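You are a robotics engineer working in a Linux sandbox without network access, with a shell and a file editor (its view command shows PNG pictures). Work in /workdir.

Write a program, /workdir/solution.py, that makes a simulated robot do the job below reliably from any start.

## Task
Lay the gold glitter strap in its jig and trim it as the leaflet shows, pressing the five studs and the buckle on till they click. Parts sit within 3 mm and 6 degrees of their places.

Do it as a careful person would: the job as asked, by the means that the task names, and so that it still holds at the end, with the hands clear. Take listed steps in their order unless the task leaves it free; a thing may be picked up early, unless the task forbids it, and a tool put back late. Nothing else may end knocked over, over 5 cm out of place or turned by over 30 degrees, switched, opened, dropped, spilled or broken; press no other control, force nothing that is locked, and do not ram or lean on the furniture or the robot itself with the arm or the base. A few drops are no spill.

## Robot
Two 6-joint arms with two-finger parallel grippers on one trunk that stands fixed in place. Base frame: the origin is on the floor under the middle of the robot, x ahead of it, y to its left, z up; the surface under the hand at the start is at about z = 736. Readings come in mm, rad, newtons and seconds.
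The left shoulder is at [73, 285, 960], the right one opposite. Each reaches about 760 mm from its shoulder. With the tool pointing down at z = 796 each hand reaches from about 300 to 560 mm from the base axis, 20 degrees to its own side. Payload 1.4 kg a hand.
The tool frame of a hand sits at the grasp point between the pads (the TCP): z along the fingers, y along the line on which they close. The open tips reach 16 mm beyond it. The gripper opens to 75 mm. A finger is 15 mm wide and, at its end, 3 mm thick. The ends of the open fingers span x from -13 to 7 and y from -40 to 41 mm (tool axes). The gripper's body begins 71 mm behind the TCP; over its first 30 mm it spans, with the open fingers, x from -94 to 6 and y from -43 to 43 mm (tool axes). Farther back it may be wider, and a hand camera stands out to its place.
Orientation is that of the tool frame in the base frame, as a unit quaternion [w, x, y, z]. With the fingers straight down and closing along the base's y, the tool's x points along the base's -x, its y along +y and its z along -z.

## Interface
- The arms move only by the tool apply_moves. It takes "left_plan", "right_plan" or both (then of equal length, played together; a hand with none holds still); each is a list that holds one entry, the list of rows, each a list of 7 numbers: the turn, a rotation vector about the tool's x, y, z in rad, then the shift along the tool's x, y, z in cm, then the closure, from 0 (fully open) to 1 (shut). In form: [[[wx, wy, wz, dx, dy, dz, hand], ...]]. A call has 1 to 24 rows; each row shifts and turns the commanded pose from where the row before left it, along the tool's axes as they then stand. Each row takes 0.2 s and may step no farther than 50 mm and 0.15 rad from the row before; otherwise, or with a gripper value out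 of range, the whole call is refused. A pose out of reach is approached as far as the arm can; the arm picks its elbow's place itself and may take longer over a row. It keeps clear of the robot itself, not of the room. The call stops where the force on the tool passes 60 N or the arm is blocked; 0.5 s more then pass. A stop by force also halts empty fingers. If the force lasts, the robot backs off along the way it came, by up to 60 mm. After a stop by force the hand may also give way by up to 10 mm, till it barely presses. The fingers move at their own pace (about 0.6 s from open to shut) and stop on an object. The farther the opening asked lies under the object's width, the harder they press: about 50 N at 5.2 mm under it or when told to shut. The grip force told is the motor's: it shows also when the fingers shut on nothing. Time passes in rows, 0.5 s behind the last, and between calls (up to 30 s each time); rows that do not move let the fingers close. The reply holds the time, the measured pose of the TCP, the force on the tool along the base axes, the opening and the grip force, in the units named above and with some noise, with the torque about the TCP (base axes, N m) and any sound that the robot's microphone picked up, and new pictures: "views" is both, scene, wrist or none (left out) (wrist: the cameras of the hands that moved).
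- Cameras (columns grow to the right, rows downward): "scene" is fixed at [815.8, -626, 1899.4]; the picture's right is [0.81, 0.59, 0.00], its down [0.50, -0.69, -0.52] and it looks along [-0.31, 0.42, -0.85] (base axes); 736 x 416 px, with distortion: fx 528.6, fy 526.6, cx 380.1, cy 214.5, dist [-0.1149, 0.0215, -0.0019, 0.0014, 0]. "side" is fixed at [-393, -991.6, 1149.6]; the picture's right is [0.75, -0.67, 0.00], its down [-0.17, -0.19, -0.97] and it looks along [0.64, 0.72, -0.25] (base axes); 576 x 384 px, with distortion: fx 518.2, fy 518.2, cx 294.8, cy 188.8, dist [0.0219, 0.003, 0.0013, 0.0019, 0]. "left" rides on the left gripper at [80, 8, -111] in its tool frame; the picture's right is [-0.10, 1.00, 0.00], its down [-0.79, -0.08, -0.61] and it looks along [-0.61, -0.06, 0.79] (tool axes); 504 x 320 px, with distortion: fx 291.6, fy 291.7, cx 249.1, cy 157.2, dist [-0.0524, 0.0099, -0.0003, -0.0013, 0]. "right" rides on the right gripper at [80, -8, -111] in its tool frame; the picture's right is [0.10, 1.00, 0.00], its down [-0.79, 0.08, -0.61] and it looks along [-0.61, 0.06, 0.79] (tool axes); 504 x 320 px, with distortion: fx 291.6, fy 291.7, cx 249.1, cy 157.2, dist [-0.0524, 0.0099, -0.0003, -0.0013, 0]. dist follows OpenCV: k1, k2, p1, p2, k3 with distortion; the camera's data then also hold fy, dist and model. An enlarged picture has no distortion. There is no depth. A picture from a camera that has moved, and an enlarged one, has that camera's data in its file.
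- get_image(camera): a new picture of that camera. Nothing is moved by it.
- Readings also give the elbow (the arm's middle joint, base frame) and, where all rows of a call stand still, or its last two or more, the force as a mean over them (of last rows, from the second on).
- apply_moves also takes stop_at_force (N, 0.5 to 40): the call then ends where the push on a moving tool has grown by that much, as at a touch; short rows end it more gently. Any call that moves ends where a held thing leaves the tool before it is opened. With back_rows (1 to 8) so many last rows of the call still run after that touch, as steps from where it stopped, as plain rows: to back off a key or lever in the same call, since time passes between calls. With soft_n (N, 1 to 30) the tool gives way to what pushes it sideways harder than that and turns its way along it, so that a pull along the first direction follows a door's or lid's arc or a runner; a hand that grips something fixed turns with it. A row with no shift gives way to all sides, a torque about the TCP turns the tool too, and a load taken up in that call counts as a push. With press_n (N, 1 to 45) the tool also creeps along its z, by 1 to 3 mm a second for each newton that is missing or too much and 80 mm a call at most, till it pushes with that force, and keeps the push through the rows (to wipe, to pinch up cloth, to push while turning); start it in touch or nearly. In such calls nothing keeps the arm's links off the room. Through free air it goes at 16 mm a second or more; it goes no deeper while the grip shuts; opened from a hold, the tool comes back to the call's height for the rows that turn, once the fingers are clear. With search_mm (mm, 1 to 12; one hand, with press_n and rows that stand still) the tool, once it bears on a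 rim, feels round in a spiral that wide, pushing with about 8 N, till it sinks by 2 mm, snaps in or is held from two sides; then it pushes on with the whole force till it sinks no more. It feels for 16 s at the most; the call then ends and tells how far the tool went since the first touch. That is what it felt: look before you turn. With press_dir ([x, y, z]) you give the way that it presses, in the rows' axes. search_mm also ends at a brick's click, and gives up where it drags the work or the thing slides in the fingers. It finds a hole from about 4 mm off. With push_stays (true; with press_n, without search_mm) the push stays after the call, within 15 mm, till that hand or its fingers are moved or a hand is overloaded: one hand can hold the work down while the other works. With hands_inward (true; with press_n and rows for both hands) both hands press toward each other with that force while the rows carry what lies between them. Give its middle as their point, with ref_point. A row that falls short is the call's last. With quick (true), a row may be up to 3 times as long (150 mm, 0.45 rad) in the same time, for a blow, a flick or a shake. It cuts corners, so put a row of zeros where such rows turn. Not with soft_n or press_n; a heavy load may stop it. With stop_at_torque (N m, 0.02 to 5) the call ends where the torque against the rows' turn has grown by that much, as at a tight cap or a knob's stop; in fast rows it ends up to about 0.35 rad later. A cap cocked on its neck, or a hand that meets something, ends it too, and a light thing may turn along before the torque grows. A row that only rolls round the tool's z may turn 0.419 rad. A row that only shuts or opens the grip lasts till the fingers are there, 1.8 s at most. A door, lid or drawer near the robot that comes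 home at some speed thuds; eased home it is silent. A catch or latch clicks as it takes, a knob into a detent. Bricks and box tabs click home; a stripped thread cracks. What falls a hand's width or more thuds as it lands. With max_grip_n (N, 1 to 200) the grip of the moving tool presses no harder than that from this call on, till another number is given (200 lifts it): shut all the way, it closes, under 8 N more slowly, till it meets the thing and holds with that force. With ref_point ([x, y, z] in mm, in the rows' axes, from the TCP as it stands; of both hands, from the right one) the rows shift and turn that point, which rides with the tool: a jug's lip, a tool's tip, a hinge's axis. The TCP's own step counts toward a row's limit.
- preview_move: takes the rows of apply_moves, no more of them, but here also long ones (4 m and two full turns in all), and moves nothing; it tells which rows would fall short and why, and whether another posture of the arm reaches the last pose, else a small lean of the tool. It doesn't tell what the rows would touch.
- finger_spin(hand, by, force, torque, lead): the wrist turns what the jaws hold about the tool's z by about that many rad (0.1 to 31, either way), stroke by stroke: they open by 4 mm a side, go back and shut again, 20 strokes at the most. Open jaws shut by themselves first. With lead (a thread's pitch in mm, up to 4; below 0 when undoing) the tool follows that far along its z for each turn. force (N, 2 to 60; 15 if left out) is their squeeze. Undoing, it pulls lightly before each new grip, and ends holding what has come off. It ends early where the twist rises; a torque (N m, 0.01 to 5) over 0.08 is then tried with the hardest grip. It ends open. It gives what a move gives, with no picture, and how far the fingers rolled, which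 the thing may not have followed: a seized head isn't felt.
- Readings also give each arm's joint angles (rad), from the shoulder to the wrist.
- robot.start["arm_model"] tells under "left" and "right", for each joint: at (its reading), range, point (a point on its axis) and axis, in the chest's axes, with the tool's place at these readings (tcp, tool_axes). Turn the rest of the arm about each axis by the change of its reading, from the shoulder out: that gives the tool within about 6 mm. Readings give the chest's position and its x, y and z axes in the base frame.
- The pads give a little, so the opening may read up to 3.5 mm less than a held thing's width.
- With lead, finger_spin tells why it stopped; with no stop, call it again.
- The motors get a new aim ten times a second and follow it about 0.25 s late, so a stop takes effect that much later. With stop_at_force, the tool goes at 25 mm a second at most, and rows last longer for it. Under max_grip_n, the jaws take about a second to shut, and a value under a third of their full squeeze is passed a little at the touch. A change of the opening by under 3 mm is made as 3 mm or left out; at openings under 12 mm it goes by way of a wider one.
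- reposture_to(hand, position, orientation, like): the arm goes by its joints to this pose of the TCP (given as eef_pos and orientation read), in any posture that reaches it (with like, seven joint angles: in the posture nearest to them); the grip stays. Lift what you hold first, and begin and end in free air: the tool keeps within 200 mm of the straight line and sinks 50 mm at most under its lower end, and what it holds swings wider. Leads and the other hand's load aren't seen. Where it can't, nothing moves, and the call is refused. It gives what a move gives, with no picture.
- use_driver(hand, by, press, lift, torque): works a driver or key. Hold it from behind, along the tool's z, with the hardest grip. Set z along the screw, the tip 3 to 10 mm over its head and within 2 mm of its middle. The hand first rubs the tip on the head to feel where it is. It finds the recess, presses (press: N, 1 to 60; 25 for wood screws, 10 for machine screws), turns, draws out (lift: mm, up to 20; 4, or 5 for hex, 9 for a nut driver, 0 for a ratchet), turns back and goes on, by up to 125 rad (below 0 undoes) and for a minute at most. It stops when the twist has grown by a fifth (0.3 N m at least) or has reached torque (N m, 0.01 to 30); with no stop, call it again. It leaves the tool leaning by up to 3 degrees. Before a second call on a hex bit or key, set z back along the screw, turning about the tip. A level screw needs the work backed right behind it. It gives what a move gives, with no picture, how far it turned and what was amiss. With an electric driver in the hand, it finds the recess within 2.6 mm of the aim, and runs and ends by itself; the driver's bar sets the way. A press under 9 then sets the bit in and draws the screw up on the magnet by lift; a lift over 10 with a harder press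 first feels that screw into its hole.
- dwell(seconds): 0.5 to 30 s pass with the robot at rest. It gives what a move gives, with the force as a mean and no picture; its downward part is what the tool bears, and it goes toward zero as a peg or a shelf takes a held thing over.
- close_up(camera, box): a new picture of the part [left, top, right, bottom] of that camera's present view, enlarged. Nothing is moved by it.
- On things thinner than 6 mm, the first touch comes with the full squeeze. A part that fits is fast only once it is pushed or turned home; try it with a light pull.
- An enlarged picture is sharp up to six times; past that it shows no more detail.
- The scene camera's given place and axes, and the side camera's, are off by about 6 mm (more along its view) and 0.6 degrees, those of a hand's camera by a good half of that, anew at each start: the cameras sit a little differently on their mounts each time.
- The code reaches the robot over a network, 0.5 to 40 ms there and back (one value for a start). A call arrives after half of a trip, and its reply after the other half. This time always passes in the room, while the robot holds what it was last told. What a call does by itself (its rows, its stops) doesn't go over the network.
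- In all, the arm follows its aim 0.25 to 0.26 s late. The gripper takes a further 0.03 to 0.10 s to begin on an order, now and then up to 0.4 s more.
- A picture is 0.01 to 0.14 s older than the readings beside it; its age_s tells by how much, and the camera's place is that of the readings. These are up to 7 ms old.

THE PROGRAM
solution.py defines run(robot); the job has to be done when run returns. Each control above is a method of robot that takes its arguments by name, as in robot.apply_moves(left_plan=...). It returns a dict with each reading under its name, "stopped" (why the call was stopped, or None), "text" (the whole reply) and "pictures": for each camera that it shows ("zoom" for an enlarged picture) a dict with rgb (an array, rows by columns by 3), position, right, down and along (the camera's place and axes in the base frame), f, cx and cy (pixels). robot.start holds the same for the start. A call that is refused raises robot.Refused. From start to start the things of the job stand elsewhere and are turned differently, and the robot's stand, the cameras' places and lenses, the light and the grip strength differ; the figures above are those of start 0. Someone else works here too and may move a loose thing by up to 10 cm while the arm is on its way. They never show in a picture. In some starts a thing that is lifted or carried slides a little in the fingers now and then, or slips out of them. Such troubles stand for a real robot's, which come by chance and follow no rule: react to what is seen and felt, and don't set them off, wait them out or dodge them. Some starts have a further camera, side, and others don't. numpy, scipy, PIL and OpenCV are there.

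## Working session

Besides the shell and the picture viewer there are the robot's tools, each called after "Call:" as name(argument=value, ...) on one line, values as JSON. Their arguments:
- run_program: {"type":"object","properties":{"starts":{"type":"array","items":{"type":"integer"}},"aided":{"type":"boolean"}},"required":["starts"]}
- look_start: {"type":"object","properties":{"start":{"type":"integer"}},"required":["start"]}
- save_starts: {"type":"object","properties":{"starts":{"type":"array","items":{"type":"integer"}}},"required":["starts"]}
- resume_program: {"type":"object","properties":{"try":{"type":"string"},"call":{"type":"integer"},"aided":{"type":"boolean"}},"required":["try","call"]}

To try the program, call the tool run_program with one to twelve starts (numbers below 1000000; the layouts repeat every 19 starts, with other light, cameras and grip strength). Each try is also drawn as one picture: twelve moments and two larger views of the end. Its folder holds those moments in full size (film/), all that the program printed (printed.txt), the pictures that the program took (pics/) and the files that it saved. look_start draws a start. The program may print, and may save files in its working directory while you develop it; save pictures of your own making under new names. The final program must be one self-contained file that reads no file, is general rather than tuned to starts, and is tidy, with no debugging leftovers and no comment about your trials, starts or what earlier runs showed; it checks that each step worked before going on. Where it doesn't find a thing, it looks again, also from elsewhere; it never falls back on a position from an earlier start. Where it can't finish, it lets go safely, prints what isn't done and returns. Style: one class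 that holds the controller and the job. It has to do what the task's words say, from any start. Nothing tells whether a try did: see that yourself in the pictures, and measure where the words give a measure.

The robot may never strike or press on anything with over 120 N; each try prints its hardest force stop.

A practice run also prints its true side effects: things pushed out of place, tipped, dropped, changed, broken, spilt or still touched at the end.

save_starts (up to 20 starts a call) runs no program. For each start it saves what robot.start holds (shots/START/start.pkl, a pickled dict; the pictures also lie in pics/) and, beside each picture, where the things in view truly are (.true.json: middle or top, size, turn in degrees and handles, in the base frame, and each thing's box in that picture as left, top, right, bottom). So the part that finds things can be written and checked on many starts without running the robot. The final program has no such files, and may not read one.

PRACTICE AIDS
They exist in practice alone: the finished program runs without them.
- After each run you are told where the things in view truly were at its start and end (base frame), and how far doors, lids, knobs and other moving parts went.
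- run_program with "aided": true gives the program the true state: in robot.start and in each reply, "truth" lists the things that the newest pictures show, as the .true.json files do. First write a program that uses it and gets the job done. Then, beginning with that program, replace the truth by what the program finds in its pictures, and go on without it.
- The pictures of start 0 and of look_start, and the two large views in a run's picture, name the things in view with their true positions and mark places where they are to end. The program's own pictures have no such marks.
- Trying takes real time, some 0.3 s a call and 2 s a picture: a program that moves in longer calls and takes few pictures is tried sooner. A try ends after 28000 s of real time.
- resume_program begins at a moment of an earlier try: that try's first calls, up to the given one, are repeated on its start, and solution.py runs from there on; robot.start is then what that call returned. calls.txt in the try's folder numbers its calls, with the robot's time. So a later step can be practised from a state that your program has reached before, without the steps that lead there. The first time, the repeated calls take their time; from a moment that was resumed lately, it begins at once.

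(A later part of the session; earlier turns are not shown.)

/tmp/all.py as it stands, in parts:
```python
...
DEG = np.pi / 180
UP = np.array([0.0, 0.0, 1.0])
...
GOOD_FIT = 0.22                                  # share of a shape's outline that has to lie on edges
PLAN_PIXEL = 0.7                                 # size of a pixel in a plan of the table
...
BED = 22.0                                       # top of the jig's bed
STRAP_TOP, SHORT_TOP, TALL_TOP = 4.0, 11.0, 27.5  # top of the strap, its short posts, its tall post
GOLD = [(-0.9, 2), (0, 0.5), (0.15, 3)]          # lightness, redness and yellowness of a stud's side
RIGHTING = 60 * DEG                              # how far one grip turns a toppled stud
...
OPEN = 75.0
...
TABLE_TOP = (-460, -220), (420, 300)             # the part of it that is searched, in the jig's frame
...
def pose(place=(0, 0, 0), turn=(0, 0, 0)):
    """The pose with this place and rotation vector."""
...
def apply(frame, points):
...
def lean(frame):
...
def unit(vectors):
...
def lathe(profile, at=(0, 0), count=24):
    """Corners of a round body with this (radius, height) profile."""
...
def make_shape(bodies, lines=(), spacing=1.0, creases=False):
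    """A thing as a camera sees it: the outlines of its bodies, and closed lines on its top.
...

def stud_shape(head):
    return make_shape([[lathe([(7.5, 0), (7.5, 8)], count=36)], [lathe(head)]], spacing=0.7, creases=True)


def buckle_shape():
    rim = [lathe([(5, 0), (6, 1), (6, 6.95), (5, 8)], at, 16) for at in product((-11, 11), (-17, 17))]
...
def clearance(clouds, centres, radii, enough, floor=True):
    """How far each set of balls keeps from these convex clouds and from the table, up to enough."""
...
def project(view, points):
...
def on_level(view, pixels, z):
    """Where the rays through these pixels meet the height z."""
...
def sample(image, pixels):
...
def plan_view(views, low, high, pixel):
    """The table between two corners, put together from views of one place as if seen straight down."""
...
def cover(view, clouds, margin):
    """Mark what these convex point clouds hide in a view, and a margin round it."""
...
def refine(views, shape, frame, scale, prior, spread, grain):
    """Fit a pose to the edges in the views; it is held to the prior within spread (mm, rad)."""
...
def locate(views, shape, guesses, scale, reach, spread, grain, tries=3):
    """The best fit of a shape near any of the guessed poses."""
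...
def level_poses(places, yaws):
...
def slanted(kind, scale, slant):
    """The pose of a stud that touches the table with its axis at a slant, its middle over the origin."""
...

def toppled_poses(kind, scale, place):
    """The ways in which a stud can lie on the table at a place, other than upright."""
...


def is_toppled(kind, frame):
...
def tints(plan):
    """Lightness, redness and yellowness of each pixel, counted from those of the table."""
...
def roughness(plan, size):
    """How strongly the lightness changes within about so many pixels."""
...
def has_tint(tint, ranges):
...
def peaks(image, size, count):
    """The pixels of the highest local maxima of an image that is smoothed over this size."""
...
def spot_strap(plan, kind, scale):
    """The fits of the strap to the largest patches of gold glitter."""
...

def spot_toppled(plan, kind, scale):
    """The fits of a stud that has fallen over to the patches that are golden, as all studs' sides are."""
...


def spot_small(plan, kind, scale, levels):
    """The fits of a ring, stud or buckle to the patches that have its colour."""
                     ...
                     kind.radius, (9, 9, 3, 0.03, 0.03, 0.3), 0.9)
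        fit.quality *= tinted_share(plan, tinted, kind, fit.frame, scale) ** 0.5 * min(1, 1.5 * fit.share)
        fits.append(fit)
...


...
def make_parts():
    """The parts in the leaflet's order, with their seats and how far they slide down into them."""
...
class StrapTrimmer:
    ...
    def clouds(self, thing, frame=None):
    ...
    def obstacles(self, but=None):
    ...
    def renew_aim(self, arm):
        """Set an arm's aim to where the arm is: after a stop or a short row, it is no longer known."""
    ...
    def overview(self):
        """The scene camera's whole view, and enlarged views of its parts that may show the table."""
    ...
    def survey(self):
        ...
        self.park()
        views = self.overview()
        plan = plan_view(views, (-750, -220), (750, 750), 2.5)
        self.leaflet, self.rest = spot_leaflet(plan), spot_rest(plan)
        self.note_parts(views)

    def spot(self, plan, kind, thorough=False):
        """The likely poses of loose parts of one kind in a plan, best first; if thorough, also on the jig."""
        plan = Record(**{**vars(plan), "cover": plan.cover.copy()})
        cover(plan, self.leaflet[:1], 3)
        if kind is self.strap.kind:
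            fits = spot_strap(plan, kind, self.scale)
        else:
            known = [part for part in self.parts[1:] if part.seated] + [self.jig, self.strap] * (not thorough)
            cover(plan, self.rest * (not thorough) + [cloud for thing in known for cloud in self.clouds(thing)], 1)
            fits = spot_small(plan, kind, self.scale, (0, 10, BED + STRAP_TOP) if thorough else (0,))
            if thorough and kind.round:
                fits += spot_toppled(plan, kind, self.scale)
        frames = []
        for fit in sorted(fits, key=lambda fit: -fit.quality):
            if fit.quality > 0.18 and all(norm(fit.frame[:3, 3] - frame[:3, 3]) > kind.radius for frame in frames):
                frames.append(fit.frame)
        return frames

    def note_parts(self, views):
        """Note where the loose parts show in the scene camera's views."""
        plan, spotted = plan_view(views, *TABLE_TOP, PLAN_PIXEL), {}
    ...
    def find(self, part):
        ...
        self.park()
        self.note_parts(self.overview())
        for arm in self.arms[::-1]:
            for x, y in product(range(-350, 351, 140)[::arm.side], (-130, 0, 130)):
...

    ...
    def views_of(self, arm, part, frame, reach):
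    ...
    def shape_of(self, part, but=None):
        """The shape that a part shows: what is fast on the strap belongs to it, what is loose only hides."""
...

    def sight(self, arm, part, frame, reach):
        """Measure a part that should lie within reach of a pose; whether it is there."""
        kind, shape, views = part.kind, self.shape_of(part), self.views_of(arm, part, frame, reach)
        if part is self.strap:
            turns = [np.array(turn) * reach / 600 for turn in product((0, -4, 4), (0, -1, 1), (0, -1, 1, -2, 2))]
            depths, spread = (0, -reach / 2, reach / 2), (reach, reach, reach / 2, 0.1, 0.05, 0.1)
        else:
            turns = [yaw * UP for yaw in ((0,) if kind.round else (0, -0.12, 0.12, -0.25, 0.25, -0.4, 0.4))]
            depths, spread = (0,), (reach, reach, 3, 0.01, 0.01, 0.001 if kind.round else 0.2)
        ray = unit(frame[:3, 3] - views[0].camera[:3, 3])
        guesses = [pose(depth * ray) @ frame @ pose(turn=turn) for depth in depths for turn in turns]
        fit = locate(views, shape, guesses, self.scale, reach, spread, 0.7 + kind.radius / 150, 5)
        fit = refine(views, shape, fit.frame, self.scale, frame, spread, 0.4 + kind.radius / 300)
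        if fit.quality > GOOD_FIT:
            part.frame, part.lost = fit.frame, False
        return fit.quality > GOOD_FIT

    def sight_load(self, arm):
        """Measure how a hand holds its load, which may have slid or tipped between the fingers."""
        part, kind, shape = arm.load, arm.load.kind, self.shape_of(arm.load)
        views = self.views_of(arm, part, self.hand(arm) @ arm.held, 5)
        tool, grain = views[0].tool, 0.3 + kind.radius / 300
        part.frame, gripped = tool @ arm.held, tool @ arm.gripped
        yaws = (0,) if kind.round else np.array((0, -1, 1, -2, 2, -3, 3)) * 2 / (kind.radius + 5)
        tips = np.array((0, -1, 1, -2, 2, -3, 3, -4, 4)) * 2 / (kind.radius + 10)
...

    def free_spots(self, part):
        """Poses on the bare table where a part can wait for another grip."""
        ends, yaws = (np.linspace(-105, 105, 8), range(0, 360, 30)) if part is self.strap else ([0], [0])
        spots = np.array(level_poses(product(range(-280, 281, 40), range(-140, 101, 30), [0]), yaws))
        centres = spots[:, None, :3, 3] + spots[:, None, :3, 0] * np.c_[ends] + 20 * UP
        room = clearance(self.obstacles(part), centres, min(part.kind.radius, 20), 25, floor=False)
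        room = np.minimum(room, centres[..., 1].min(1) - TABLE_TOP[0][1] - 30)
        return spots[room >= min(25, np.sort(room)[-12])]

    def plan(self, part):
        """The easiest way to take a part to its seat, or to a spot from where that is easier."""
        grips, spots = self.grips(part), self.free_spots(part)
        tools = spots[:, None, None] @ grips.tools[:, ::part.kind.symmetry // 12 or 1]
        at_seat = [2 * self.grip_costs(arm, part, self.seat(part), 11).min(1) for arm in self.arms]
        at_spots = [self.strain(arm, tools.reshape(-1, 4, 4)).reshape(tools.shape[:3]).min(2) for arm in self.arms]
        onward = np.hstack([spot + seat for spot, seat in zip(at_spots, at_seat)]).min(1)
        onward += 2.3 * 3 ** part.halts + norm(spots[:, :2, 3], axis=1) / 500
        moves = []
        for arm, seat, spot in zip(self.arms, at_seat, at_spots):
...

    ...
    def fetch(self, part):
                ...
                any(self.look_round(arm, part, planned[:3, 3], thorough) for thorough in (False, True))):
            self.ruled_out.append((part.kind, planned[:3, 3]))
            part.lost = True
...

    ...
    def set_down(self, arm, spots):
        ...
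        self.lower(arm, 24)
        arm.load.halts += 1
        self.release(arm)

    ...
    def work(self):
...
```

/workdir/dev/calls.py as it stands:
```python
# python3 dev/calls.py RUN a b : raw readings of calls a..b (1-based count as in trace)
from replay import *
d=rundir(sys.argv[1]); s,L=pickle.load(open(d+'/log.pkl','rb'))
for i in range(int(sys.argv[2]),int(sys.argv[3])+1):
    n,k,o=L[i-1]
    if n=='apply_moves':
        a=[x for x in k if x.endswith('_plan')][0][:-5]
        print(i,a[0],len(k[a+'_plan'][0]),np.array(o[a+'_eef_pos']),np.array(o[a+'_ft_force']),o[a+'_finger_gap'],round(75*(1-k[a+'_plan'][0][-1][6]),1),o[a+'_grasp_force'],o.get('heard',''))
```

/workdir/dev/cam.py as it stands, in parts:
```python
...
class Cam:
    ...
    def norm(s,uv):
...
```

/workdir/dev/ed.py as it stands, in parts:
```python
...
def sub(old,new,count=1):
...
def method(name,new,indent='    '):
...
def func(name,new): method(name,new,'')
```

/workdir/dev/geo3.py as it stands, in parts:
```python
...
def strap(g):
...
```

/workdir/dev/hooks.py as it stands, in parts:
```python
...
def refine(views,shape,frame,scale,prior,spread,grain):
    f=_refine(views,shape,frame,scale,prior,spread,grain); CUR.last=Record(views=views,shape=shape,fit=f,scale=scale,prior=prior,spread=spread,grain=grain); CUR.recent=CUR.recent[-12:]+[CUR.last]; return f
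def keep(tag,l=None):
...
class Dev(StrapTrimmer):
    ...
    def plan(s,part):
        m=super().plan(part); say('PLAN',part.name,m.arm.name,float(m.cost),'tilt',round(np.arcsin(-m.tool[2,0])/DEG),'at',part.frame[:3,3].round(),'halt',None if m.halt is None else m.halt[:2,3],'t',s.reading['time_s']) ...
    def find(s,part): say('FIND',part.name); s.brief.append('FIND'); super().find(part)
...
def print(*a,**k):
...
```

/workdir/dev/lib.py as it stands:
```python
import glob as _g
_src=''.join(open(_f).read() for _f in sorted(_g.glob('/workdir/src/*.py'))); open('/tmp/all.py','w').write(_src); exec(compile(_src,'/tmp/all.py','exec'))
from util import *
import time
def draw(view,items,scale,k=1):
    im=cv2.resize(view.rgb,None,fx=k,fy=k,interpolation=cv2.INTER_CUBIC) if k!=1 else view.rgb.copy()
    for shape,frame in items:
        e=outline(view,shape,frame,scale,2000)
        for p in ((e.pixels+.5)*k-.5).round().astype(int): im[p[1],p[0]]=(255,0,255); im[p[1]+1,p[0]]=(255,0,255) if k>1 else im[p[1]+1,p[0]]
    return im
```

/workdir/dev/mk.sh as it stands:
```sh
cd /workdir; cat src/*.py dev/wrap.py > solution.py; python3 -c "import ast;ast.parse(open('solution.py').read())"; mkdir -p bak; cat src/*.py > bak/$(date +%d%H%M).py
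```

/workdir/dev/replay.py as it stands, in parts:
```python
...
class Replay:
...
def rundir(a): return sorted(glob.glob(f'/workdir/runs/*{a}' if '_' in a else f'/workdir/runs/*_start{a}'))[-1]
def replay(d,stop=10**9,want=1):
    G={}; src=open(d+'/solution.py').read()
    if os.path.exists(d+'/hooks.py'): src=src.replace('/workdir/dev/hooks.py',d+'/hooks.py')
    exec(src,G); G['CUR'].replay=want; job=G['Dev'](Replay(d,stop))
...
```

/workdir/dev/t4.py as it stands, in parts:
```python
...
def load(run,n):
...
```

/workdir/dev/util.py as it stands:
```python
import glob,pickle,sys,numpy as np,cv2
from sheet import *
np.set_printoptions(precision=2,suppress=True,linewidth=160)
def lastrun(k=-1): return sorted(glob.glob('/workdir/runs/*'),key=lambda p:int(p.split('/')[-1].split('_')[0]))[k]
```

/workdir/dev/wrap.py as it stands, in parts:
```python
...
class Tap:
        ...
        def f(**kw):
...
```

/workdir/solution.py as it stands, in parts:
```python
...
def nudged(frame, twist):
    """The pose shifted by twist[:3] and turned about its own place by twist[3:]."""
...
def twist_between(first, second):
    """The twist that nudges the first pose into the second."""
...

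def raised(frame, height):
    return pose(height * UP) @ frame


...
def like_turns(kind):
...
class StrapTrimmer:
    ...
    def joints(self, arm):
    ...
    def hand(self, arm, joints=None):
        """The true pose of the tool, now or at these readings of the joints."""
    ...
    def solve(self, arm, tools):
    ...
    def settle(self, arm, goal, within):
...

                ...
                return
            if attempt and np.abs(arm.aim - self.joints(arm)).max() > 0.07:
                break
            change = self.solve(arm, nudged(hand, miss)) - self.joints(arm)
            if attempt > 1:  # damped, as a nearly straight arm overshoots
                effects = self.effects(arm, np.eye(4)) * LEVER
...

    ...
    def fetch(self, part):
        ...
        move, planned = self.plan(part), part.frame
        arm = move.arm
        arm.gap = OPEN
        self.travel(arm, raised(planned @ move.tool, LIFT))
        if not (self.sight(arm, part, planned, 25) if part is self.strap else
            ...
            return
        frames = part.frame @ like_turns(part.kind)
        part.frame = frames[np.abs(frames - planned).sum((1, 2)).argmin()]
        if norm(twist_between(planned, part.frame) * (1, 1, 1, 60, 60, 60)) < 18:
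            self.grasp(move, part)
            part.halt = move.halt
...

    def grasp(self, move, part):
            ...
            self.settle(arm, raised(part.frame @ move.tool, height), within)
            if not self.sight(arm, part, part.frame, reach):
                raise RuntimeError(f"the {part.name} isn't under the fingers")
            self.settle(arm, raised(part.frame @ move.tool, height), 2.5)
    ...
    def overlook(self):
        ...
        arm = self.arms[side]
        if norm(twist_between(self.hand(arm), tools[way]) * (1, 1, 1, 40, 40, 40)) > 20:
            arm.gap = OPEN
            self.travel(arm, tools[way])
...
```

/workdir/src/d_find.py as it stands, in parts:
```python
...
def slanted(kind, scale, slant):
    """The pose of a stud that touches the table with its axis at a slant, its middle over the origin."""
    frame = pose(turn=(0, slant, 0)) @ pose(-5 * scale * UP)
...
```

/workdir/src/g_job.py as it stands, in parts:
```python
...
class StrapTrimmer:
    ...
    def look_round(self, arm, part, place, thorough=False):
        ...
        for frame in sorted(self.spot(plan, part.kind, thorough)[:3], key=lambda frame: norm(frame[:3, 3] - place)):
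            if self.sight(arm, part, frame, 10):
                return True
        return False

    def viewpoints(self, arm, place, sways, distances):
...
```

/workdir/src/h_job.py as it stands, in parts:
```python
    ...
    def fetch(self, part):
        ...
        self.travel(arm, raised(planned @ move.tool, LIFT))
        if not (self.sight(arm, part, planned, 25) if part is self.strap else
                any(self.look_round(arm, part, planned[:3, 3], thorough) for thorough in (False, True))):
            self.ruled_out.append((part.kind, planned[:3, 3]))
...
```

View /workdir/dev/a.png

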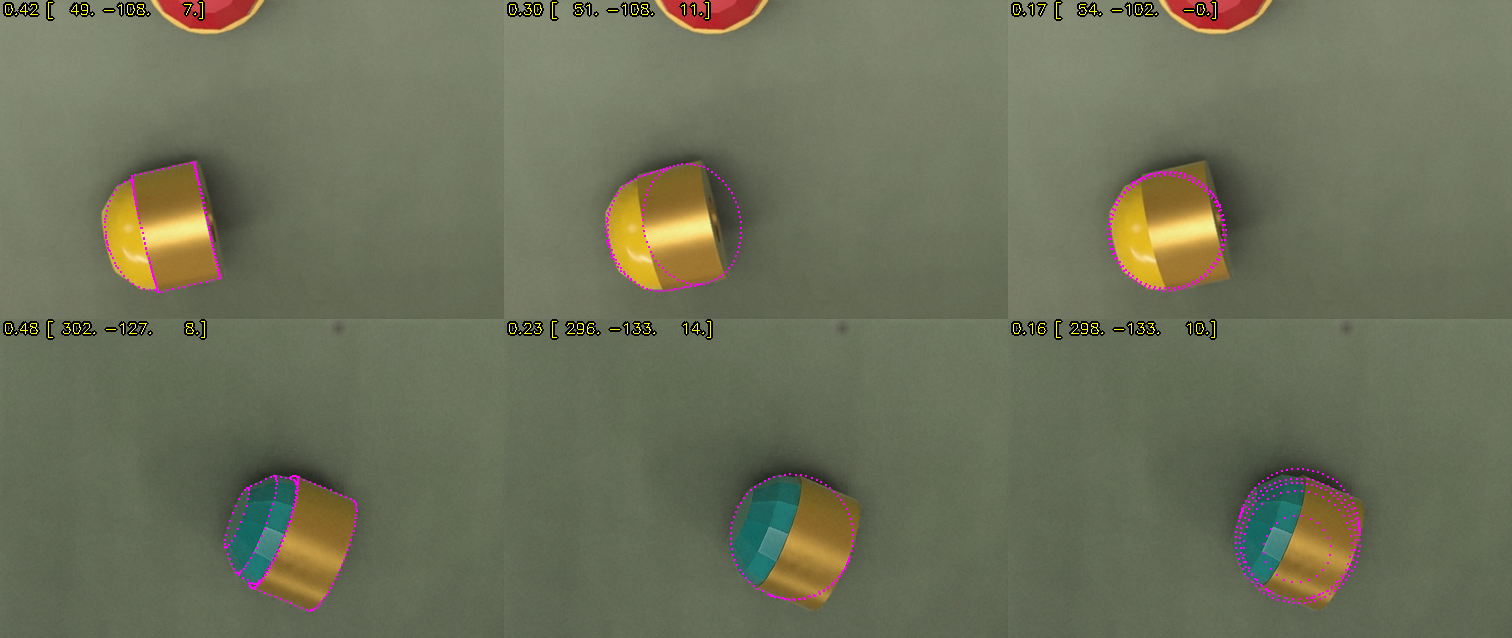

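```bash
cd /workdir/dev && cat > e10.py <<'EOF'
from ed import *
func('toppled_poses','''
def fit_toppled(views, kind, scale, places, reach, grain):
    """The best fit of a stud that lies on its side or on its head at any of these places."""
    return max((locate(views, kind.shape, list(level_poses(places, yaws) @ slanted(kind, scale, slant * DEG)), scale,
                       reach, (9, 9, 1.5, 0.1, 0.1, 0.2), grain)
                for slant, yaws in ((90, range(0, 360, 12)), (135, range(0, 360, 20)), (180, [0]))),
               key=lambda fit: fit.quality)
''')
func('spot_toppled','''
def patches(plan, tinted, radius, levels):
    """For each patch of a colour, the places where a part would lie: on the table, or on the jig's levels."""
    edges = cv2.blur(roughness(plan, 9), (7, 7)) > 0.025
    for pixel in peaks(tinted & edges & (plan.cover == 0), 0.6 * radius / PLAN_PIXEL, 8):
        places = [on_level(plan, pixel, level + 9) - 9 * UP for level in (0, *levels)]
        yield places[:1] + [place for place in places[1:] if (np.abs(place[:2]) < (150, 50)).all()]


def spot_toppled(plan, kind, scale, tint, levels=()):
    """The fits of a toppled stud to the patches of a colour; they count less, as they have more ways to fit."""
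    fits = [fit_toppled([plan], kind, scale, places, 10, 0.9)
            for places in patches(plan, has_tint(tints(plan), tint), kind.radius, levels) if kind.round]
    return [Record(frame=fit.frame, quality=0.55 * fit.quality) for fit in fits]
''')
func('spot_small','''
def spot_small(plan, kind, scale, levels=()):
    """The fits of a ring, stud or buckle to the patches that have its colour."""
    tinted = has_tint(tints(plan), kind.tint) & (plan.cover == 0)
    fits = [locate([plan], kind.shape, level_poses(places, np.arange(0, 360 / kind.symmetry, 10)), scale,
                   kind.radius, (9, 9, 3, 0.03, 0.03, 0.3), 0.9)
            for places in patches(plan, tinted, kind.radius, levels)]
    for fit in fits:
        skin = project(plan, apply(fit.frame, scale * kind.skin))
        fit.quality *= sample(tinted.astype(np.float32), skin[None]).mean() ** 0.5 * min(1, 1.5 * fit.share)
    return fits
''')
func('tinted_share','')
method('spot','''
    def spot(self, plan, kind, thorough=False):
        """The likely poses of loose parts of a kind in a plan, best first; if thorough, also toppled or on the jig."""
        plan, scale, fits = Record(**{**vars(plan), "cover": plan.cover.copy()}), self.scale, []
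        cover(plan, self.leaflet[:1], 3)
        if kind is self.strap.kind:
            fits = spot_strap(plan, kind, scale)
        else:
            cover(plan, [cloud for part in self.parts[1:] if part.seated for cloud in self.clouds(part)], 1)
            if thorough:
                levels = scale * np.array([10, BED + STRAP_TOP])
                fits = spot_small(plan, kind, scale, levels) + spot_toppled(plan, kind, scale, kind.tint, levels)
            cover(plan, self.rest + self.clouds(self.jig) + self.clouds(self.strap), 3 if thorough else 1)
            fits += spot_toppled(plan, kind, scale, GOLD) if thorough else spot_small(plan, kind, scale)
        frames = []
        for fit in sorted(fits, key=lambda fit: -fit.quality):
            if fit.quality > 0.18 and all(norm(fit.frame[:2, 3] - frame[:2, 3]) > kind.radius for frame in frames):
                frames.append(fit.frame)
        return frames
''')
method('note_parts','''
    def note_parts(self, views, parts, thorough=False):
        """Note where the loose ones of these parts show in the scene camera's views."""
        plan, spotted = plan_view(views, *TABLE_TOP, PLAN_PIXEL), {}
        for part in parts:
            if not part.seated:
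                if id(part.kind) not in spotted:
                    wrong = [place for kind, place in self.ruled_out if kind is part.kind]
                    spotted[id(part.kind)] = iter([frame for frame in self.spot(plan, part.kind, thorough)
                                                   if all(norm(frame[:2, 3] - place) > 12 for place in wrong)])
                for part.frame in islice(spotted[id(part.kind)], 1):
                    part.lost = False
''')
sub('self.ruled_out.append((part.kind, planned[:3, 3]))','self.ruled_out.append((part.kind, planned[:2, 3]))')
sub('''        self.note_parts(views)
''','''        self.note_parts(views, self.parts)
''')
sub('''        self.note_parts(self.overview())
''','''        views = self.overview()
        self.note_parts(views, self.parts)
        if part.lost:
            self.note_parts(views, [part], thorough=True)
''')
method('sight','''
    def sight(self, arm, part, frame, reach):
        """Measure a part that should lie within reach of a pose; whether it is there."""
        kind, shape, views = part.kind, self.shape_of(part), self.views_of(arm, part, frame, reach)
        if is_toppled(kind, frame):
            points = apply(frame, self.scale * shape.points)
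            frame = pose((*points[:, :2].mean(0), points[:, 2].min()))
        if part is self.strap:
            turns = [np.array(turn) * reach / 600 for turn in product((0, -4, 4), (0, -1, 1), (0, -1, 1, -2, 2))]
            depths, spread = (0, -reach / 2, reach / 2), (reach, reach, reach / 2, 0.1, 0.05, 0.1)
        else:
            turns = [yaw * UP for yaw in ((0,) if kind.round else (0, -0.12, 0.12, -0.25, 0.25, -0.4, 0.4))]
            depths, spread = (0,), (reach, reach, 3, 0.01, 0.01, 0.001 if kind.round else 0.2)
        ray = unit(frame[:3, 3] - views[0].camera[:3, 3])
        guesses = [pose(depth * ray) @ frame @ pose(turn=turn) for depth in depths for turn in turns]
        fit = locate(views, shape, guesses, self.scale, reach, spread, 0.7 + kind.radius / 150, 5)
        fit = refine(views, shape, fit.frame, self.scale, frame, spread, 0.4 + kind.radius / 300)
        if kind.round and not part.seated and fit.quality < 0.5:
            toppled = fit_toppled(views, kind, self.scale, [frame[:3, 3]], reach + 2, 0.6)
            fit = toppled if toppled.quality > 1.6 * max(fit.quality, GOOD_FIT) else fit
        if fit.quality > GOOD_FIT:
            part.frame, part.lost = fit.frame, False
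        return fit.quality > GOOD_FIT
''')
func('stud_shape','''
def stud_shape(head):
    hole = lathe([(2.9, -0.05), (2.9, 0)])
    return make_shape([[lathe([(7.5, 0), (7.5, 8)], count=36)], [lathe(head)], [hole]], spacing=0.7, creases=True)
''')
method('free_spots','''
    def free_spots(self, part):
        """Poses on the bare table where a part can wait for another grip, or from which a stud falls upright."""
        ends, yaws = (np.linspace(-105, 105, 8), range(0, 360, 30)) if part is self.strap else ([0], [0])
        spots = np.array(level_poses(product(range(-280, 281, 40), range(-140, 101, 30), [0]), yaws))
        centres = spots[:, None, :3, 3] + spots[:, None, :3, 0] * np.c_[ends] + 20 * UP
        room = clearance(self.obstacles(part), centres, min(part.kind.radius, 20), 25, floor=False)
        room = np.minimum(room, centres[..., 1].min(1) - TABLE_TOP[0][1] - 30)
        spots = spots[room >= min(25, np.sort(room)[-12])]
        if is_toppled(part.kind, part.frame):
            turns = level_poses([(0, 0, 0)], range(0, 360, 45))
            spots = np.vstack(spots[:, None] @ turns) @ slanted(part.kind, self.scale, lean(part.frame) - RIGHTING)
        return spots
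''')
sub('''        onward += 2.3 * 3 ** part.halts + norm(spots[:, :2, 3], axis=1) / 500
''','''        if is_toppled(part.kind, part.frame):
            at_seat, onward = np.full(np.shape(at_seat), np.inf), 0
        onward += 2.3 * 3 ** part.halts + norm(spots[:, :2, 3], axis=1) / 500
''')
sub('''        arm.load.halts += 1
''','''        arm.load.halts += not is_toppled(arm.load.kind, arm.load.frame)
''')
EOF
python3 e10.py; cat > t30.py <<'EOF'
from util import *
from lib import *
import time
V=pickle.load(open('lying.pkl','rb'))
st=pickle.load(open('states/031_start18_98.pkl','rb'))[1]; job=object.__new__(StrapTrimmer); vars(job).update(st); f=job.strap.frame; P=job.parts=make_parts(); job.strap=P[0]; job.strap.frame=f; job.strap.lost=False
def show(fs): return ' '.join(f'{f[0,3]:.0f},{f[1,3]:.0f},{f[2,3]:.0f}/{lean(f)/DEG:.0f}' for f in fs)
plan=plan_view(V[0],*TABLE_TOP,PLAN_PIXEL)
for k in(3,4,6): t=time.time(); print('scene',k,show(job.spot(plan,P[k].kind)),'|',show(job.spot(plan,P[k].kind,True)),round(time.time()-t))
for part,(F,v) in zip(P[3:],V[1:]):
    kind=part.kind; print(part.name,F[:2,3].round())
    plan=plan_view(v[:1],F[:2,3]-140,F[:2,3]+140,PLAN_PIXEL); print('  ',show(job.spot(plan,kind)),'|',show(job.spot(plan,kind,True)))
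    for w in v[1:]: job.views_of=lambda *a:[w]; print('  close',job.sight(None,part,F,18),show([part.frame]))
EOF
python3 t30.py
```

```text
scene 3 -3,-56,0/1 53,-104,0/0 305,-124,0/0 | -3,-56,0/1 53,-104,0/0 307,-118,7/91 56,-136,13/177 -339,-84,7/91 -17,-179,7/91 -234,-30,7/89 5
scene 4  | -1,-57,13/177 308,-118,7/91 56,-136,13/177 2
scene 6 55,-136,-1/0 | 55,-136,-1/0 -1,-57,13/177 308,-118,7/91 2
yellow stud [  45. -116.]
   -1,-57,1/1 54,-105,-0/0 | -1,-57,1/1 54,-105,-0/0 -17,-181,7/92
  close True 49,-108,9/84
  close True 49,-108,8/84
first teal stud [ -9. -70.]
    | -2,-59,13/174 50,-105,12/135 -15,-176,12/136
  close True -2,-59,15/179
  close True -2,-59,16/179
second teal stud [ 294. -138.]
    | 349,-214,12/135
  close True 301,-127,9/90
  close True 301,-127,9/89
first red stud [  46. -148.]
   57,-137,-2/0 | 57,-137,-2/0 -1,-57,13/178 -13,-176,13/174
  close True 55,-137,4/0
  close True 55,-138,4/0
second red stud [  46. -148.]
   59,-135,-2/0 | 59,-135,-2/0 64,-209,8/90 -13,-174,13/179 -0,-55,13/179 49,-105,7/86
  close True 56,-135,4/0
  close True 56,-136,3/1
```

```bash
cd /workdir/dev && cat > e11.py <<'EOF'
from ed import *
sub('quality=0.55 * fit.quality','quality=0.65 * fit.quality')
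sub('''            if self.sight(arm, part, frame, 10):
                return True
        return False
''','''            if self.sight(arm, part, frame, 10) and is_toppled(part.kind, part.frame) >= is_toppled(part.kind, frame):
                return True  # a stud that only seemed toppled may be of any colour
        part.lost = True
        return False
''')
sub('''        if not (self.sight(arm, part, planned, 25) if part is self.strap else
''','''        if not (self.sight(arm, part, planned, 25) if part is self.strap or is_toppled(part.kind, planned) else
''')
EOF
python3 e11.py; cat > exp.py <<'EOF'
def experiment(s):
    s.parts=make_parts(); s.strap=s.parts[0]
    s.reading=s.robot.dwell(seconds=.5)
    for arm in s.arms: s.renew_aim(arm); arm.parked=True; arm.gap=OPEN
    s.find_jig=lambda:0; s.calibrate=lambda a:0
    s.work()
EOF
sed -i "s/'at',part.frame\[:3,3\].round(),/'at',part.frame[:3,3].round(),round(lean(part.frame)\/DEG),/; s/s.brief.append(f'\[{part.step}{m.arm.name\[0\]}')/s.brief.append(f'[{part.step}{m.arm.name[0]}'+'T'*int(is_toppled(part.kind,part.frame)))/" hooks.py; cd ..; sh dev/mk.sh
```

```text
(no output)
```

Call:
resume_program(try="031_start18", call=258, aided=true)

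```text
start 18: the program ran to its end; ended at 2234 s after 1016 calls; force stops 0; side effects: none; picture: runs/034_start18/film.png
truly, at the start (base frame, mm): glitter strap middle [292.0, 285.0, 747.0], turned -49.0 degrees; large petal ring middle [479.0, -38.0, 734.0], turned -147.0 degrees; small petal ring middle [495.0, -215.0, 734.0], turned -95.0 degrees; yellow bead stud middle [382.0, -105.0, 737.0], turned 54.0 degrees; teal jewel stud middle [345.0, -9.0, 737.0], turned -26.0 degrees; teal jewel stud middle [308.0, -280.0, 737.0], turned -106.0 degrees; red jewel stud middle [266.0, -15.0, 737.0], turned 22.0 degrees; red jewel stud middle [282.0, -53.0, 737.0], turned -170.0 degrees; trim buckle middle [251.0, 108.0, 734.0], turned -136.0 degrees; strap leaflet middle [601.0, 132.0, 870.0], turned -78.0 degrees
truly, at the end (base frame, mm): glitter strap middle [398.0, 33.0, 765.0], turned -77.0 degrees; large petal ring middle [478.0, -39.0, 739.0], turned -145.0 degrees; small petal ring middle [486.0, -215.0, 734.0], turned -95.0 degrees; yellow bead stud middle [311.0, -41.0, 737.0], turned -144.0 degrees; teal jewel stud middle [343.0, 22.0, 737.0], turned -81.0 degrees; teal jewel stud middle [348.0, -288.0, 737.0], turned -96.0 degrees; red jewel stud middle [227.0, 6.0, 737.0], turned 55.0 degrees; red jewel stud middle [280.0, -50.0, 737.0], turned -170.0 degrees; trim buckle middle [247.0, 110.0, 734.0], turned -136.0 degrees
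031_start18_98
Trouble with the large white ring: the large white ring is nowhere to be seen
Trouble with the large white ring: the large white ring is nowhere to be seen
Trouble with the large white ring: the large white ring is nowhere to be seen
Trouble with the large white ring: the large white ring is nowhere to be seen
Trouble with the large white ring: the large white ring is nowhere to be seen
Trouble with the large white ring: the large white ring is nowhere to be seen
Trouble with the large white ring: the large white ring is nowhere to be seen
Trouble with the large white ring: the large white ring is nowhere to be seen
Trouble with the large white ring: the large white ring is nowhere to be seen
Trouble with the large white ring: the large white ring is nowhere to be seen
Trouble with the large white ring: the large white ring is nowhere to be seen
Trouble with the large white ring: the large white ring is nowhere to be seen
Stopped: the large white ring can't be set. Not done: large white ring, small pink ring, yellow stud, first teal stud, second teal stud, first red stud, second red stud, buckle
[0l [0l p1 [1r FIND BACK FIND [1r FIND BACK FIND [1r FIND BACK FIND [1r FIND BACK FIND [1r FIND BACK FIND [1r FIND BACK FIND [1r FIND BACK FIND [1r FIND BACK FIND [1r FIND BACK FIND [1r FIND BACK FIND [1r FIND BACK FIND [1r FIND BACK BACK | real 1415 cpu 211
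```

```bash
cd /workdir/dev && cat > e12.py <<'EOF'
from ed import *
func('fit_toppled','''
def fit_slanted(views, kind, scale, frames, reach, grain):
    """The best fit of a part that doesn't lie level at any of these poses, but leans or has toppled there."""
    fits = []
    for slant, step in ((90, 10), (135, 20), (180, 360)) if kind.round else ((11, 45), (24, 30)):
        turns = np.array(level_poses([(0, 0, 0)], range(0, 360, step)))
        guesses = np.vstack([frame @ turns @ slanted(kind, scale, slant * DEG) @ inv(turns) for frame in frames])
        fits.append(locate(views, kind.shape, list(guesses), scale, reach, (9, 9, 1.5, 0.1, 0.1, 0.2), grain))
    return max(fits, key=lambda fit: fit.quality)
''')
sub('"""The pose of a stud that touches the table with its axis at a slant, its middle over the origin."""','"""The pose of a part that touches the table with its axis at a slant, its middle over the origin."""')
sub('fit_toppled([plan], kind, scale, places, 10, 0.9)','fit_slanted([plan], kind, scale, level_poses(places, [0]), 10, 0.9)')
sub('''        if kind.round and not part.seated and fit.quality < 0.5:
            toppled = fit_toppled(views, kind, self.scale, [frame[:3, 3]], reach + 2, 0.6)
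            fit = toppled if toppled.quality > 1.6 * max(fit.quality, GOOD_FIT) else fit
''','''        if fit.quality < 0.5 and part is not self.strap and not part.seated:
            other = fit_slanted(views, kind, self.scale, [frame], reach + 2, 0.55 + kind.radius / 150)
            fit = other if other.quality > 1.6 * max(fit.quality, GOOD_FIT) else fit
''')
EOF
python3 e12.py; cd ..; sh dev/mk.sh; grep -n -m12 "see\|PLAN large" <(sed -n '22,60p' runs/034_start18/trace.txt)
```

```text
1:55 PLAN large white ring right 2.84 tilt 20 at [90. 61. -0.] 1 halt None t 503.50
2:62 see q 0.14 [-0.3 -0.1 0.4 -0.1 0.2 0.3] sd 0.70
3:64 see q 0.14 [-0.2 -0.1 0.3 -0.1 0.2 0.2] sd 0.60
5:89 see q 0.14 [-0.9 0.6 -0.6 -0.1 0.2 0.3] sd 0.90
6:96 see q 0.13 [-0.5 -1.8 3.1 -0.1 -0.2 -0.3] sd 0.50
7:119 see q 0.13 [-1.9 0.1 2.6 0. -0.1 1. ] sd 0.70
8:119 Trouble with the large white ring: the large white ring is nowhere to be seen
12:127 see q 0.64 [ 0.5 -0.3 0.1 0.2 0. 0.1] sd 0.10
15:136 PLAN large white ring right 2.85 tilt 20 at [90. 61. -0.] 1 halt None t 651.40
16:141 see q 0.14 [-0.1 -0.4 0.6 -0.2 0.1 0.2] sd 0.60
17:143 see q 0.14 [-0.1 -0.4 0.7 -0.2 0.1 -0.1] sd 0.60
19:168 see q 0.14 [-0.6 0.4 -0.2 -0.1 0.1 0.4] sd 0.80
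```

Call:
resume_program(try="031_start18", call=258, aided=true)

```text
start 18: the program ran to its end; ended at 1209 s after 564 calls; force stops 1, the hardest at 66 N; side effects: none; picture: runs/035_start18/film.png
truly, at the start (base frame, mm): glitter strap middle [292.0, 285.0, 747.0], turned -49.0 degrees; large petal ring middle [479.0, -38.0, 734.0], turned -147.0 degrees; small petal ring middle [495.0, -215.0, 734.0], turned -95.0 degrees; yellow bead stud middle [382.0, -105.0, 737.0], turned 54.0 degrees; teal jewel stud middle [345.0, -9.0, 737.0], turned -26.0 degrees; teal jewel stud middle [308.0, -280.0, 737.0], turned -106.0 degrees; red jewel stud middle [266.0, -15.0, 737.0], turned 22.0 degrees; red jewel stud middle [282.0, -53.0, 737.0], turned -170.0 degrees; trim buckle middle [251.0, 108.0, 734.0], turned -136.0 degrees; strap leaflet middle [601.0, 132.0, 870.0], turned -78.0 degrees
truly, at the end (base frame, mm): glitter strap middle [399.0, 34.0, 765.0], turned -77.0 degrees; large petal ring middle [403.0, 20.0, 761.0], turned -127.0 degrees; small petal ring middle [403.0, 20.0, 769.0], turned 144.0 degrees; yellow bead stud middle [311.0, -41.0, 737.0], turned -144.0 degrees; teal jewel stud middle [414.0, 225.0, 737.0], turned 165.0 degrees; teal jewel stud middle [348.0, -288.0, 737.0], turned -96.0 degrees; red jewel stud middle [227.0, 6.0, 737.0], turned 55.0 degrees; red jewel stud middle [280.0, -50.0, 737.0], turned -170.0 degrees; trim buckle middle [247.0, 110.0, 734.0], turned -136.0 degrees
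truly, parts that move: label printer power switch turns from 0 (shut) to 90 (open) degrees: -0 at the start, -0 to -0 on the way, -0 at the end
031_start18_98
Trouble with the yellow stud: stopped in row 18 (left hand): the force on the tool passed its limit at 66 N (the readings are from after the stop); the commanded pose is now the measured one
Trouble with the yellow stud: stopped in row 16 (left hand): the arm was blocked (hand on something outside); the commanded pose is now the measured one
Trouble with the yellow stud: the yellow stud doesn't go into its seat
Trouble with the yellow stud: stopped in row 19 (left hand): the arm was blocked (hand on something outside); the commanded pose is now the measured one
Trouble with the yellow stud: stopped in row 23 (left hand): the arm was blocked (hand on something outside); the commanded pose is now the measured one
Trouble with the yellow stud: stopped in row 6 (left hand): the arm was blocked (hand on something outside); the commanded pose is now the measured one
Trouble with the yellow stud: stopped in row 6 (left hand): the arm was blocked (hand on something outside); the commanded pose is now the measured one
Trouble with the yellow stud: stopped in row 21 (left hand): the arm was blocked (hand on something outside); the commanded pose is now the measured one
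Trouble with the yellow stud: stopped in row 5 (left hand): the arm was blocked (hand on something outside); the commanded pose is now the measured one
Trouble with the yellow stud: stopped in row 6 (left hand): the arm was blocked (hand on something outside); the commanded pose is now the measured one
Trouble with the yellow stud: stopped in row 6 (left hand): the arm was blocked (hand on something outside); the commanded pose is now the measured one
Trouble with the yellow stud: stopped in row 6 (left hand): the arm was blocked (hand on something outside); the commanded pose is now the measured one
Stopped: the yellow stud can't be set. Not done: yellow stud, first teal stud, second teal stud, first red stud, second red stud, buckle
[0l [0l p2 [1r p2 [2r p1 [3l STOP BACK BAD0 [0l p1 BAD0 [0l p1 [3lT [3l STOP BACK [3lT [3l p14 BACK [3l STOP BACK [3lT FIND [3l STOP BACK [3lT [3l STOP BACK [3lT [3l STOP BACK [3lT [3l STOP BACK [3lT [3l STOP BACK [3lT [3l STOP BACK [3lT [3l STOP BACK [3lT [3l STOP BACK BACK | real 1960 cpu 81
```

```bash
cd /workdir && grep -n "PLAN\|HEARD\|ENGAGE\|gap\|FIND" runs/035_start18/trace.txt | cut -c1-130 | sed -n '9,40p'
```

```text
55:129 ENGAGE q [0.83 0.91 1.11 1.17 0.01 1.47] yaw -150
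72:152 PLAN yellow stud left 0.00 tilt 0 at [ -3. -56. 0.] 1 halt None t 627.10
75:167 HEARD None stopped in row 18 (left hand): the force on the tool passed its limit at 66 N (the readings are from after the s
82:180 PLAN strap left 0.03 tilt 0 at [ 2. -6. 25.] 6 halt None t 682.00
87:193 gap 3.10 58.70
89:198 ENGAGE q [-0.65 0.79 1.28 0.98 -0. 0.88] yaw 89
102:226 PLAN strap left 0.00 tilt 0 at [-2. -1. 26.] 1 halt None t 720.20
107:238 gap 3.50 59.30
109:242 ENGAGE q [-0.65 0.78 1.3 0.96 0. 0.88] yaw 90
122:269 PLAN yellow stud left 4.78 tilt -25 at [ -1. -56. 15.] 180 halt [ 0. -75.68] t 752.80
124:272 PLAN yellow stud left 0.00 tilt 0 at [ 2. -60. 3.] 0 halt None t 761.40
127:279 HEARD None stopped in row 16 (left hand): the arm was blocked (hand on something outside); the commanded pose is now the m
134:290 PLAN yellow stud left 4.42 tilt -25 at [ -2. -59. 14.] 180 halt [-40. -75.69] t 783.20
136:294 PLAN yellow stud left 0.21 tilt 0 at [ 2. -60. 3.] 0 halt None t 792.90
141:306 gap 13.30 58.70
143:309 ENGAGE q [-0.82 0.64 1.53 0.87 -0.01 -1.75] yaw -71
169:361 PLAN yellow stud left 0.39 tilt 0 at [-200. 12. 2.] 1 halt None t 895.50
173:372 HEARD None stopped in row 19 (left hand): the arm was blocked (hand on something outside); the commanded pose is now the m
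180:381 PLAN yellow stud left 8.51 tilt 29 at [-198. 11. 13.] 179 halt [ -4.32 -80. ] t 924.60
182:383 FIND yellow stud
183:392 PLAN yellow stud left 0.39 tilt 0 at [-188. 60. -0.] 0 halt None t 938.20
186:399 HEARD None stopped in row 23 (left hand): the arm was blocked (hand on something outside); the commanded pose is now the m
193:409 PLAN yellow stud left 8.63 tilt 20 at [-184. 56. 12.] 180 halt [ 35.69 -80. ] t 967.30
195:412 PLAN yellow stud left 0.40 tilt 0 at [-186. 58. 7.] 0 halt None t 976.10
198:420 HEARD None stopped in row 6 (left hand): the arm was blocked (hand on something outside); the commanded pose is now the me
205:430 PLAN yellow stud left 8.58 tilt 20 at [-186. 57. 12.] 180 halt [ 35.69 -80. ] t 999.50
207:433 PLAN yellow stud left 0.40 tilt 0 at [-186. 57. 7.] 0 halt None t 1008.20
210:441 HEARD None stopped in row 6 (left hand): the arm was blocked (hand on something outside); the commanded pose is now the me
217:451 PLAN yellow stud left 8.75 tilt 20 at [-186. 57. 12.] 180 halt [ 35.69 -80. ] t 1031.80
219:454 PLAN yellow stud left 0.40 tilt 0 at [-186. 57. 6.] 0 halt None t 1040.00
222:463 HEARD None stopped in row 21 (left hand): the arm was blocked (hand on something outside); the commanded pose is now the m
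229:475 PLAN yellow stud left 8.66 tilt 20 at [-186. 56. 12.] 180 halt [ 35.69 -80. ] t 1066.10
```

```bash
cd /workdir && sed -n '72,75p;122,127p' runs/035_start18/trace.txt | cut -c1-130; cd dev; python3 calls.py 035_start18 153 168
```

```text
152 PLAN yellow stud left 0.00 tilt 0 at [ -3. -56. 0.] 1 halt None t 627.10
160 see q 0.55 [-0.2 1.9 4.1 0.3 -0.1 -0. ] sd 0.50
165 see q 0.20 [-0.3 0.3 1.5 -7.2 -1.3 1.7] sd 0.80
167 HEARD None stopped in row 18 (left hand): the force on the tool passed its limit at 66 N (the readings are from after the stop
269 PLAN yellow stud left 4.78 tilt -25 at [ -1. -56. 15.] 180 halt [ 0. -75.68] t 752.80
272 see q 0.67 [ 1.7 -2. -1.5 -0.5 -0.4 0.8] sd 0.60
272 PLAN yellow stud left 0.00 tilt 0 at [ 2. -60. 3.] 0 halt None t 761.40
276 see q 0.56 [-0.6 -1.8 3.7 -0.3 0. -0. ] sd 0.50
278 see q 0.36 [-1. -0.8 -1.7 8.1 -1.7 1.1] sd 0.60
279 HEARD None stopped in row 16 (left hand): the arm was blocked (hand on something outside); the commanded pose is now the measu
153 r 24 [ 430.  -333.6  915.3] [ 1.9  0.7 -0.2] 74.9 75.0 0.1 
154 r 24 [ 202.5 -528.   987.3] [ 2.6 -2.3 -0.6] 74.9 75.0 0.0 
155 r 1 [ 202.5 -528.1  987.3] [ 2.1 -0.7  1.1] 74.9 75.0 0.1 
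156 l 24 [421.8 340.8 901.8] [1.8 0.2 1.7] 74.9 75.0 0.0 
157 l 23 [336.7   0.7 804.4] [ 0.4 -0.3  1.5] 74.9 75.0 0.2 
158 l 2 [335.2   3.  799.9] [0.4 0.  1.7] 74.9 75.0 0.1 
161 l 3 [333.2   4.7 775. ] [-0.7  0.4  1.4] 29.0 28.9 0.1 
162 l 2 [334.7   1.6 775.7] [0.9 0.2 0.6] 29.0 28.9 0.1 
163 l 2 [335.6   1.7 775.9] [-0.6 -0.3 -0.4] 29.0 28.9 0.0 
164 l 2 [334.5   2.  776.2] [ 0.   0.5 -0.2] 29.0 28.9 0.0 
166 l 24 [339.3 -13.5 751.8] [-4.3 -5.3 26.8] 28.3 28.9 0.1 
167 l 24 [342.  -18.1 750.5] [-6.6  7.9  3.2] 28.7 28.9 0.1 
```

```bash
cd /workdir/dev && cat > e13.py <<'EOF'
from ed import *
sub('''        if fit.quality > GOOD_FIT:
            part.frame, part.lost = fit.frame, False
''','''        if fit.quality > GOOD_FIT:
            alike = fit.frame @ like_turns(kind)
            part.frame, part.lost = alike[np.square(alike - part.frame).sum((1, 2)).argmin()], False
''')
sub('''        frames = part.frame @ like_turns(part.kind)
        part.frame = frames[np.abs(frames - planned).sum((1, 2)).argmin()]
        if norm(twist_between(planned, part.frame) * (1, 1, 1, 60, 60, 60)) < 18:
''','''        if apart(planned, part.frame) < 18:
''')
sub('''        if norm(twist_between(self.hand(arm), tools[way]) * (1, 1, 1, 40, 40, 40)) > 20:
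''','''        if apart(self.hand(arm), tools[way]) > 22:
''')
sub('''def raised(frame, height):
''','''def apart(first, second):
    """How far two poses lie apart, with a degree counting as about a millimetre."""
    return norm(twist_between(first, second) * (1, 1, 1, 60, 60, 60))


def raised(frame, height):
''')
sub('''        arm = move.arm
        arm.gap = min(move.width + 14, OPEN)
''','''        arm, planned = move.arm, part.frame
        arm.gap = min(move.width + 14, OPEN)
''')
sub('''            if not self.sight(arm, part, part.frame, reach):
''','''            if not self.sight(arm, part, part.frame, reach) or apart(planned, part.frame) > 18:
''')
sub('''            if attempt and np.abs(arm.aim - self.joints(arm)).max() > 0.07:
                break
            change = self.solve(arm, nudged(hand, miss)) - self.joints(arm)
''','''            if apart(hand, goal) > 70 or attempt and np.abs(arm.aim - self.joints(arm)).max() > 0.07:
                break
            change = self.solve(arm, nudged(hand, miss)) - self.joints(arm)
''')
EOF
python3 e13.py; cat > t32.py <<'EOF'
# ratio of slanted fit to level fit in recorded sights of loose parts
from replay import *
N={}; exec(''.join(open(f).read() for f in sorted(glob.glob('/workdir/src/*.py'))),N)
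d=rundir(sys.argv[1]); G={}; exec(open(d+'/solution.py').read().replace('/workdir/dev/hooks.py',d+'/hooks.py'),G); G['CUR'].replay=[-1]
G['print']=lambda *a,**k:None
P=N['make_parts'](); D={}
class J(G['Dev']):
    def views_of(s,*a): s.V=super().views_of(*a); return s.V
    def sight(s,arm,part,frame,reach):
        o=super().sight(arm,part,frame,reach)
        if part.step and not part.seated:
            q=G['CUR'].last.fit.quality; f=N['fit_slanted'](s.V,P[part.step].kind,s.scale,[frame],reach+2,.55+part.kind.radius/150)
            D.setdefault(part.step,[]).append(f'{q*100:.0f}/{f.quality*100:.0f}')
        return o
job=J(Replay(d))
try: job.work()
except End: pass
print(d[-11:],*[f'[{k}] '+' '.join(v) for k,v in D.items()])
EOF
export OMP_NUM_THREADS=1 OPENBLAS_NUM_THREADS=1; (python3 t32.py 030_start4; python3 t32.py 030_start18) & (python3 t32.py 030_start20; python3 t32.py 030_start13); wait
cat > t33.py <<'EOF'
from util import *
from lib import *
V=pickle.load(open('lying.pkl','rb')); P=make_parts(); sc=.992
for F,v in V[1:4]:
  for w in v[1:]:
    for kind in (P[3].kind,P[4].kind):
        sp=(10,10,3,.01,.01,.001); f=locate([w],kind.shape,[F],sc,18,sp,.75,5); f=refine([w],kind.shape,f.frame,sc,F,sp,.425); g=fit_slanted([w],kind,sc,[F],20,.6)
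        print(f'{f.quality*100:.0f}/{g.quality*100:.0f}@{lean(g.frame)/DEG:.0f}',end=' ')
  print()
EOF
python3 t33.py
```

```text
030_start20 [1] 58/45 54/60 52/17 [2] 61/66 59/63 60/41 58/64 59/63 64/67 [3] 63/56 53/54 59/56 [4] 66/43 63/43 63/46 [5] 55/35 54/27 54/39 53/52 68/52 63/43 62/48 [6] 71/49 69/41 71/49 64/52 69/44 68/47 [7] 65/38 60/45 64/33 71/53 70/47 69/48 [8] 66/71 58/62 65/68
/030_start4 [1] 56/62 56/62 55/62 [2] 59/66 56/63 63/65 [3] 63/56 52/56 60/52 [4] 63/53 65/49 69/46 65/53 63/44 61/50 [5] 69/56 65/50 69/41 [6] 68/52 67/50 70/46 70/53 71/45 68/49 [7] 68/67 70/69 67/72 [8] 61/64 65/70 68/72 72/75 2/3 81/50 72/74 60/63 62/65
030_start13 [1] 57/63 53/31 53/27 [2] 61/66 59/66 61/64 [3] 71/56 63/53 64/54 [4] 65/56 63/45 62/48 [5] 69/54 65/48 65/46 [6] 69/55 70/46 68/48 [7] 72/51 73/43 70/48 [8] 63/64 68/32 69/36
030_start18 [1] 54/60 53/58 52/21 [2] 61/66 58/63 61/26 [3] 52/49 46/44 56/50 [4] 68/54 64/45 62/48 [5] 63/51 65/43 64/48 [6] 69/54 67/48 69/57 [7] 70/53 70/45 68/48 [8] 26/72 26/57 63/69
17/48@84 15/50@88 17/52@84 15/62@88 
47/81@179 36/81@179 53/88@179 39/88@179 
10/45@88 13/53@90 13/53@88 13/61@89 
```

```bash
cd /workdir/dev && cat > e14.py <<'EOF'
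from ed import *
sub('if fit.quality < 0.5 and part is not self.strap and not part.seated:','if part is not self.strap and not part.seated:')
sub('1.6 * max(fit.quality, GOOD_FIT)','1.18 * max(fit.quality, 0.3)')
EOF
python3 e14.py; cd ..; sh dev/mk.sh; cp dev/exp.py dev/exp_toppled.py; sed -i 's/def sight(s,arm,part,\*a): o=super().sight(arm,part,\*a); s.fitline(.see.); return o/def sight(s,arm,part,*a):\n        CUR.recent=[]; o=super().sight(arm,part,*a); l=min(CUR.recent,key=lambda l:norm(l.fit.frame[:3,3]-part.frame[:3,3])) if o else max(CUR.recent,key=lambda l:l.fit.quality); l.prior=a[0]; s.fitline("see",l,*([] if o else ["NO"])); return o/; s/CUR.recent\[-12:\]/CUR.recent[-30:]/' dev/hooks.py; grep -n "def sight(" -A2 dev/hooks.py | cut -c1-80
```

```text
21:    def sight(s,arm,part,*a):
22-        CUR.recent=[]; o=super().sight(arm,part,*a); l=min(CUR.recent,key=lam
23-    def sight_load(s,arm,*a):
```

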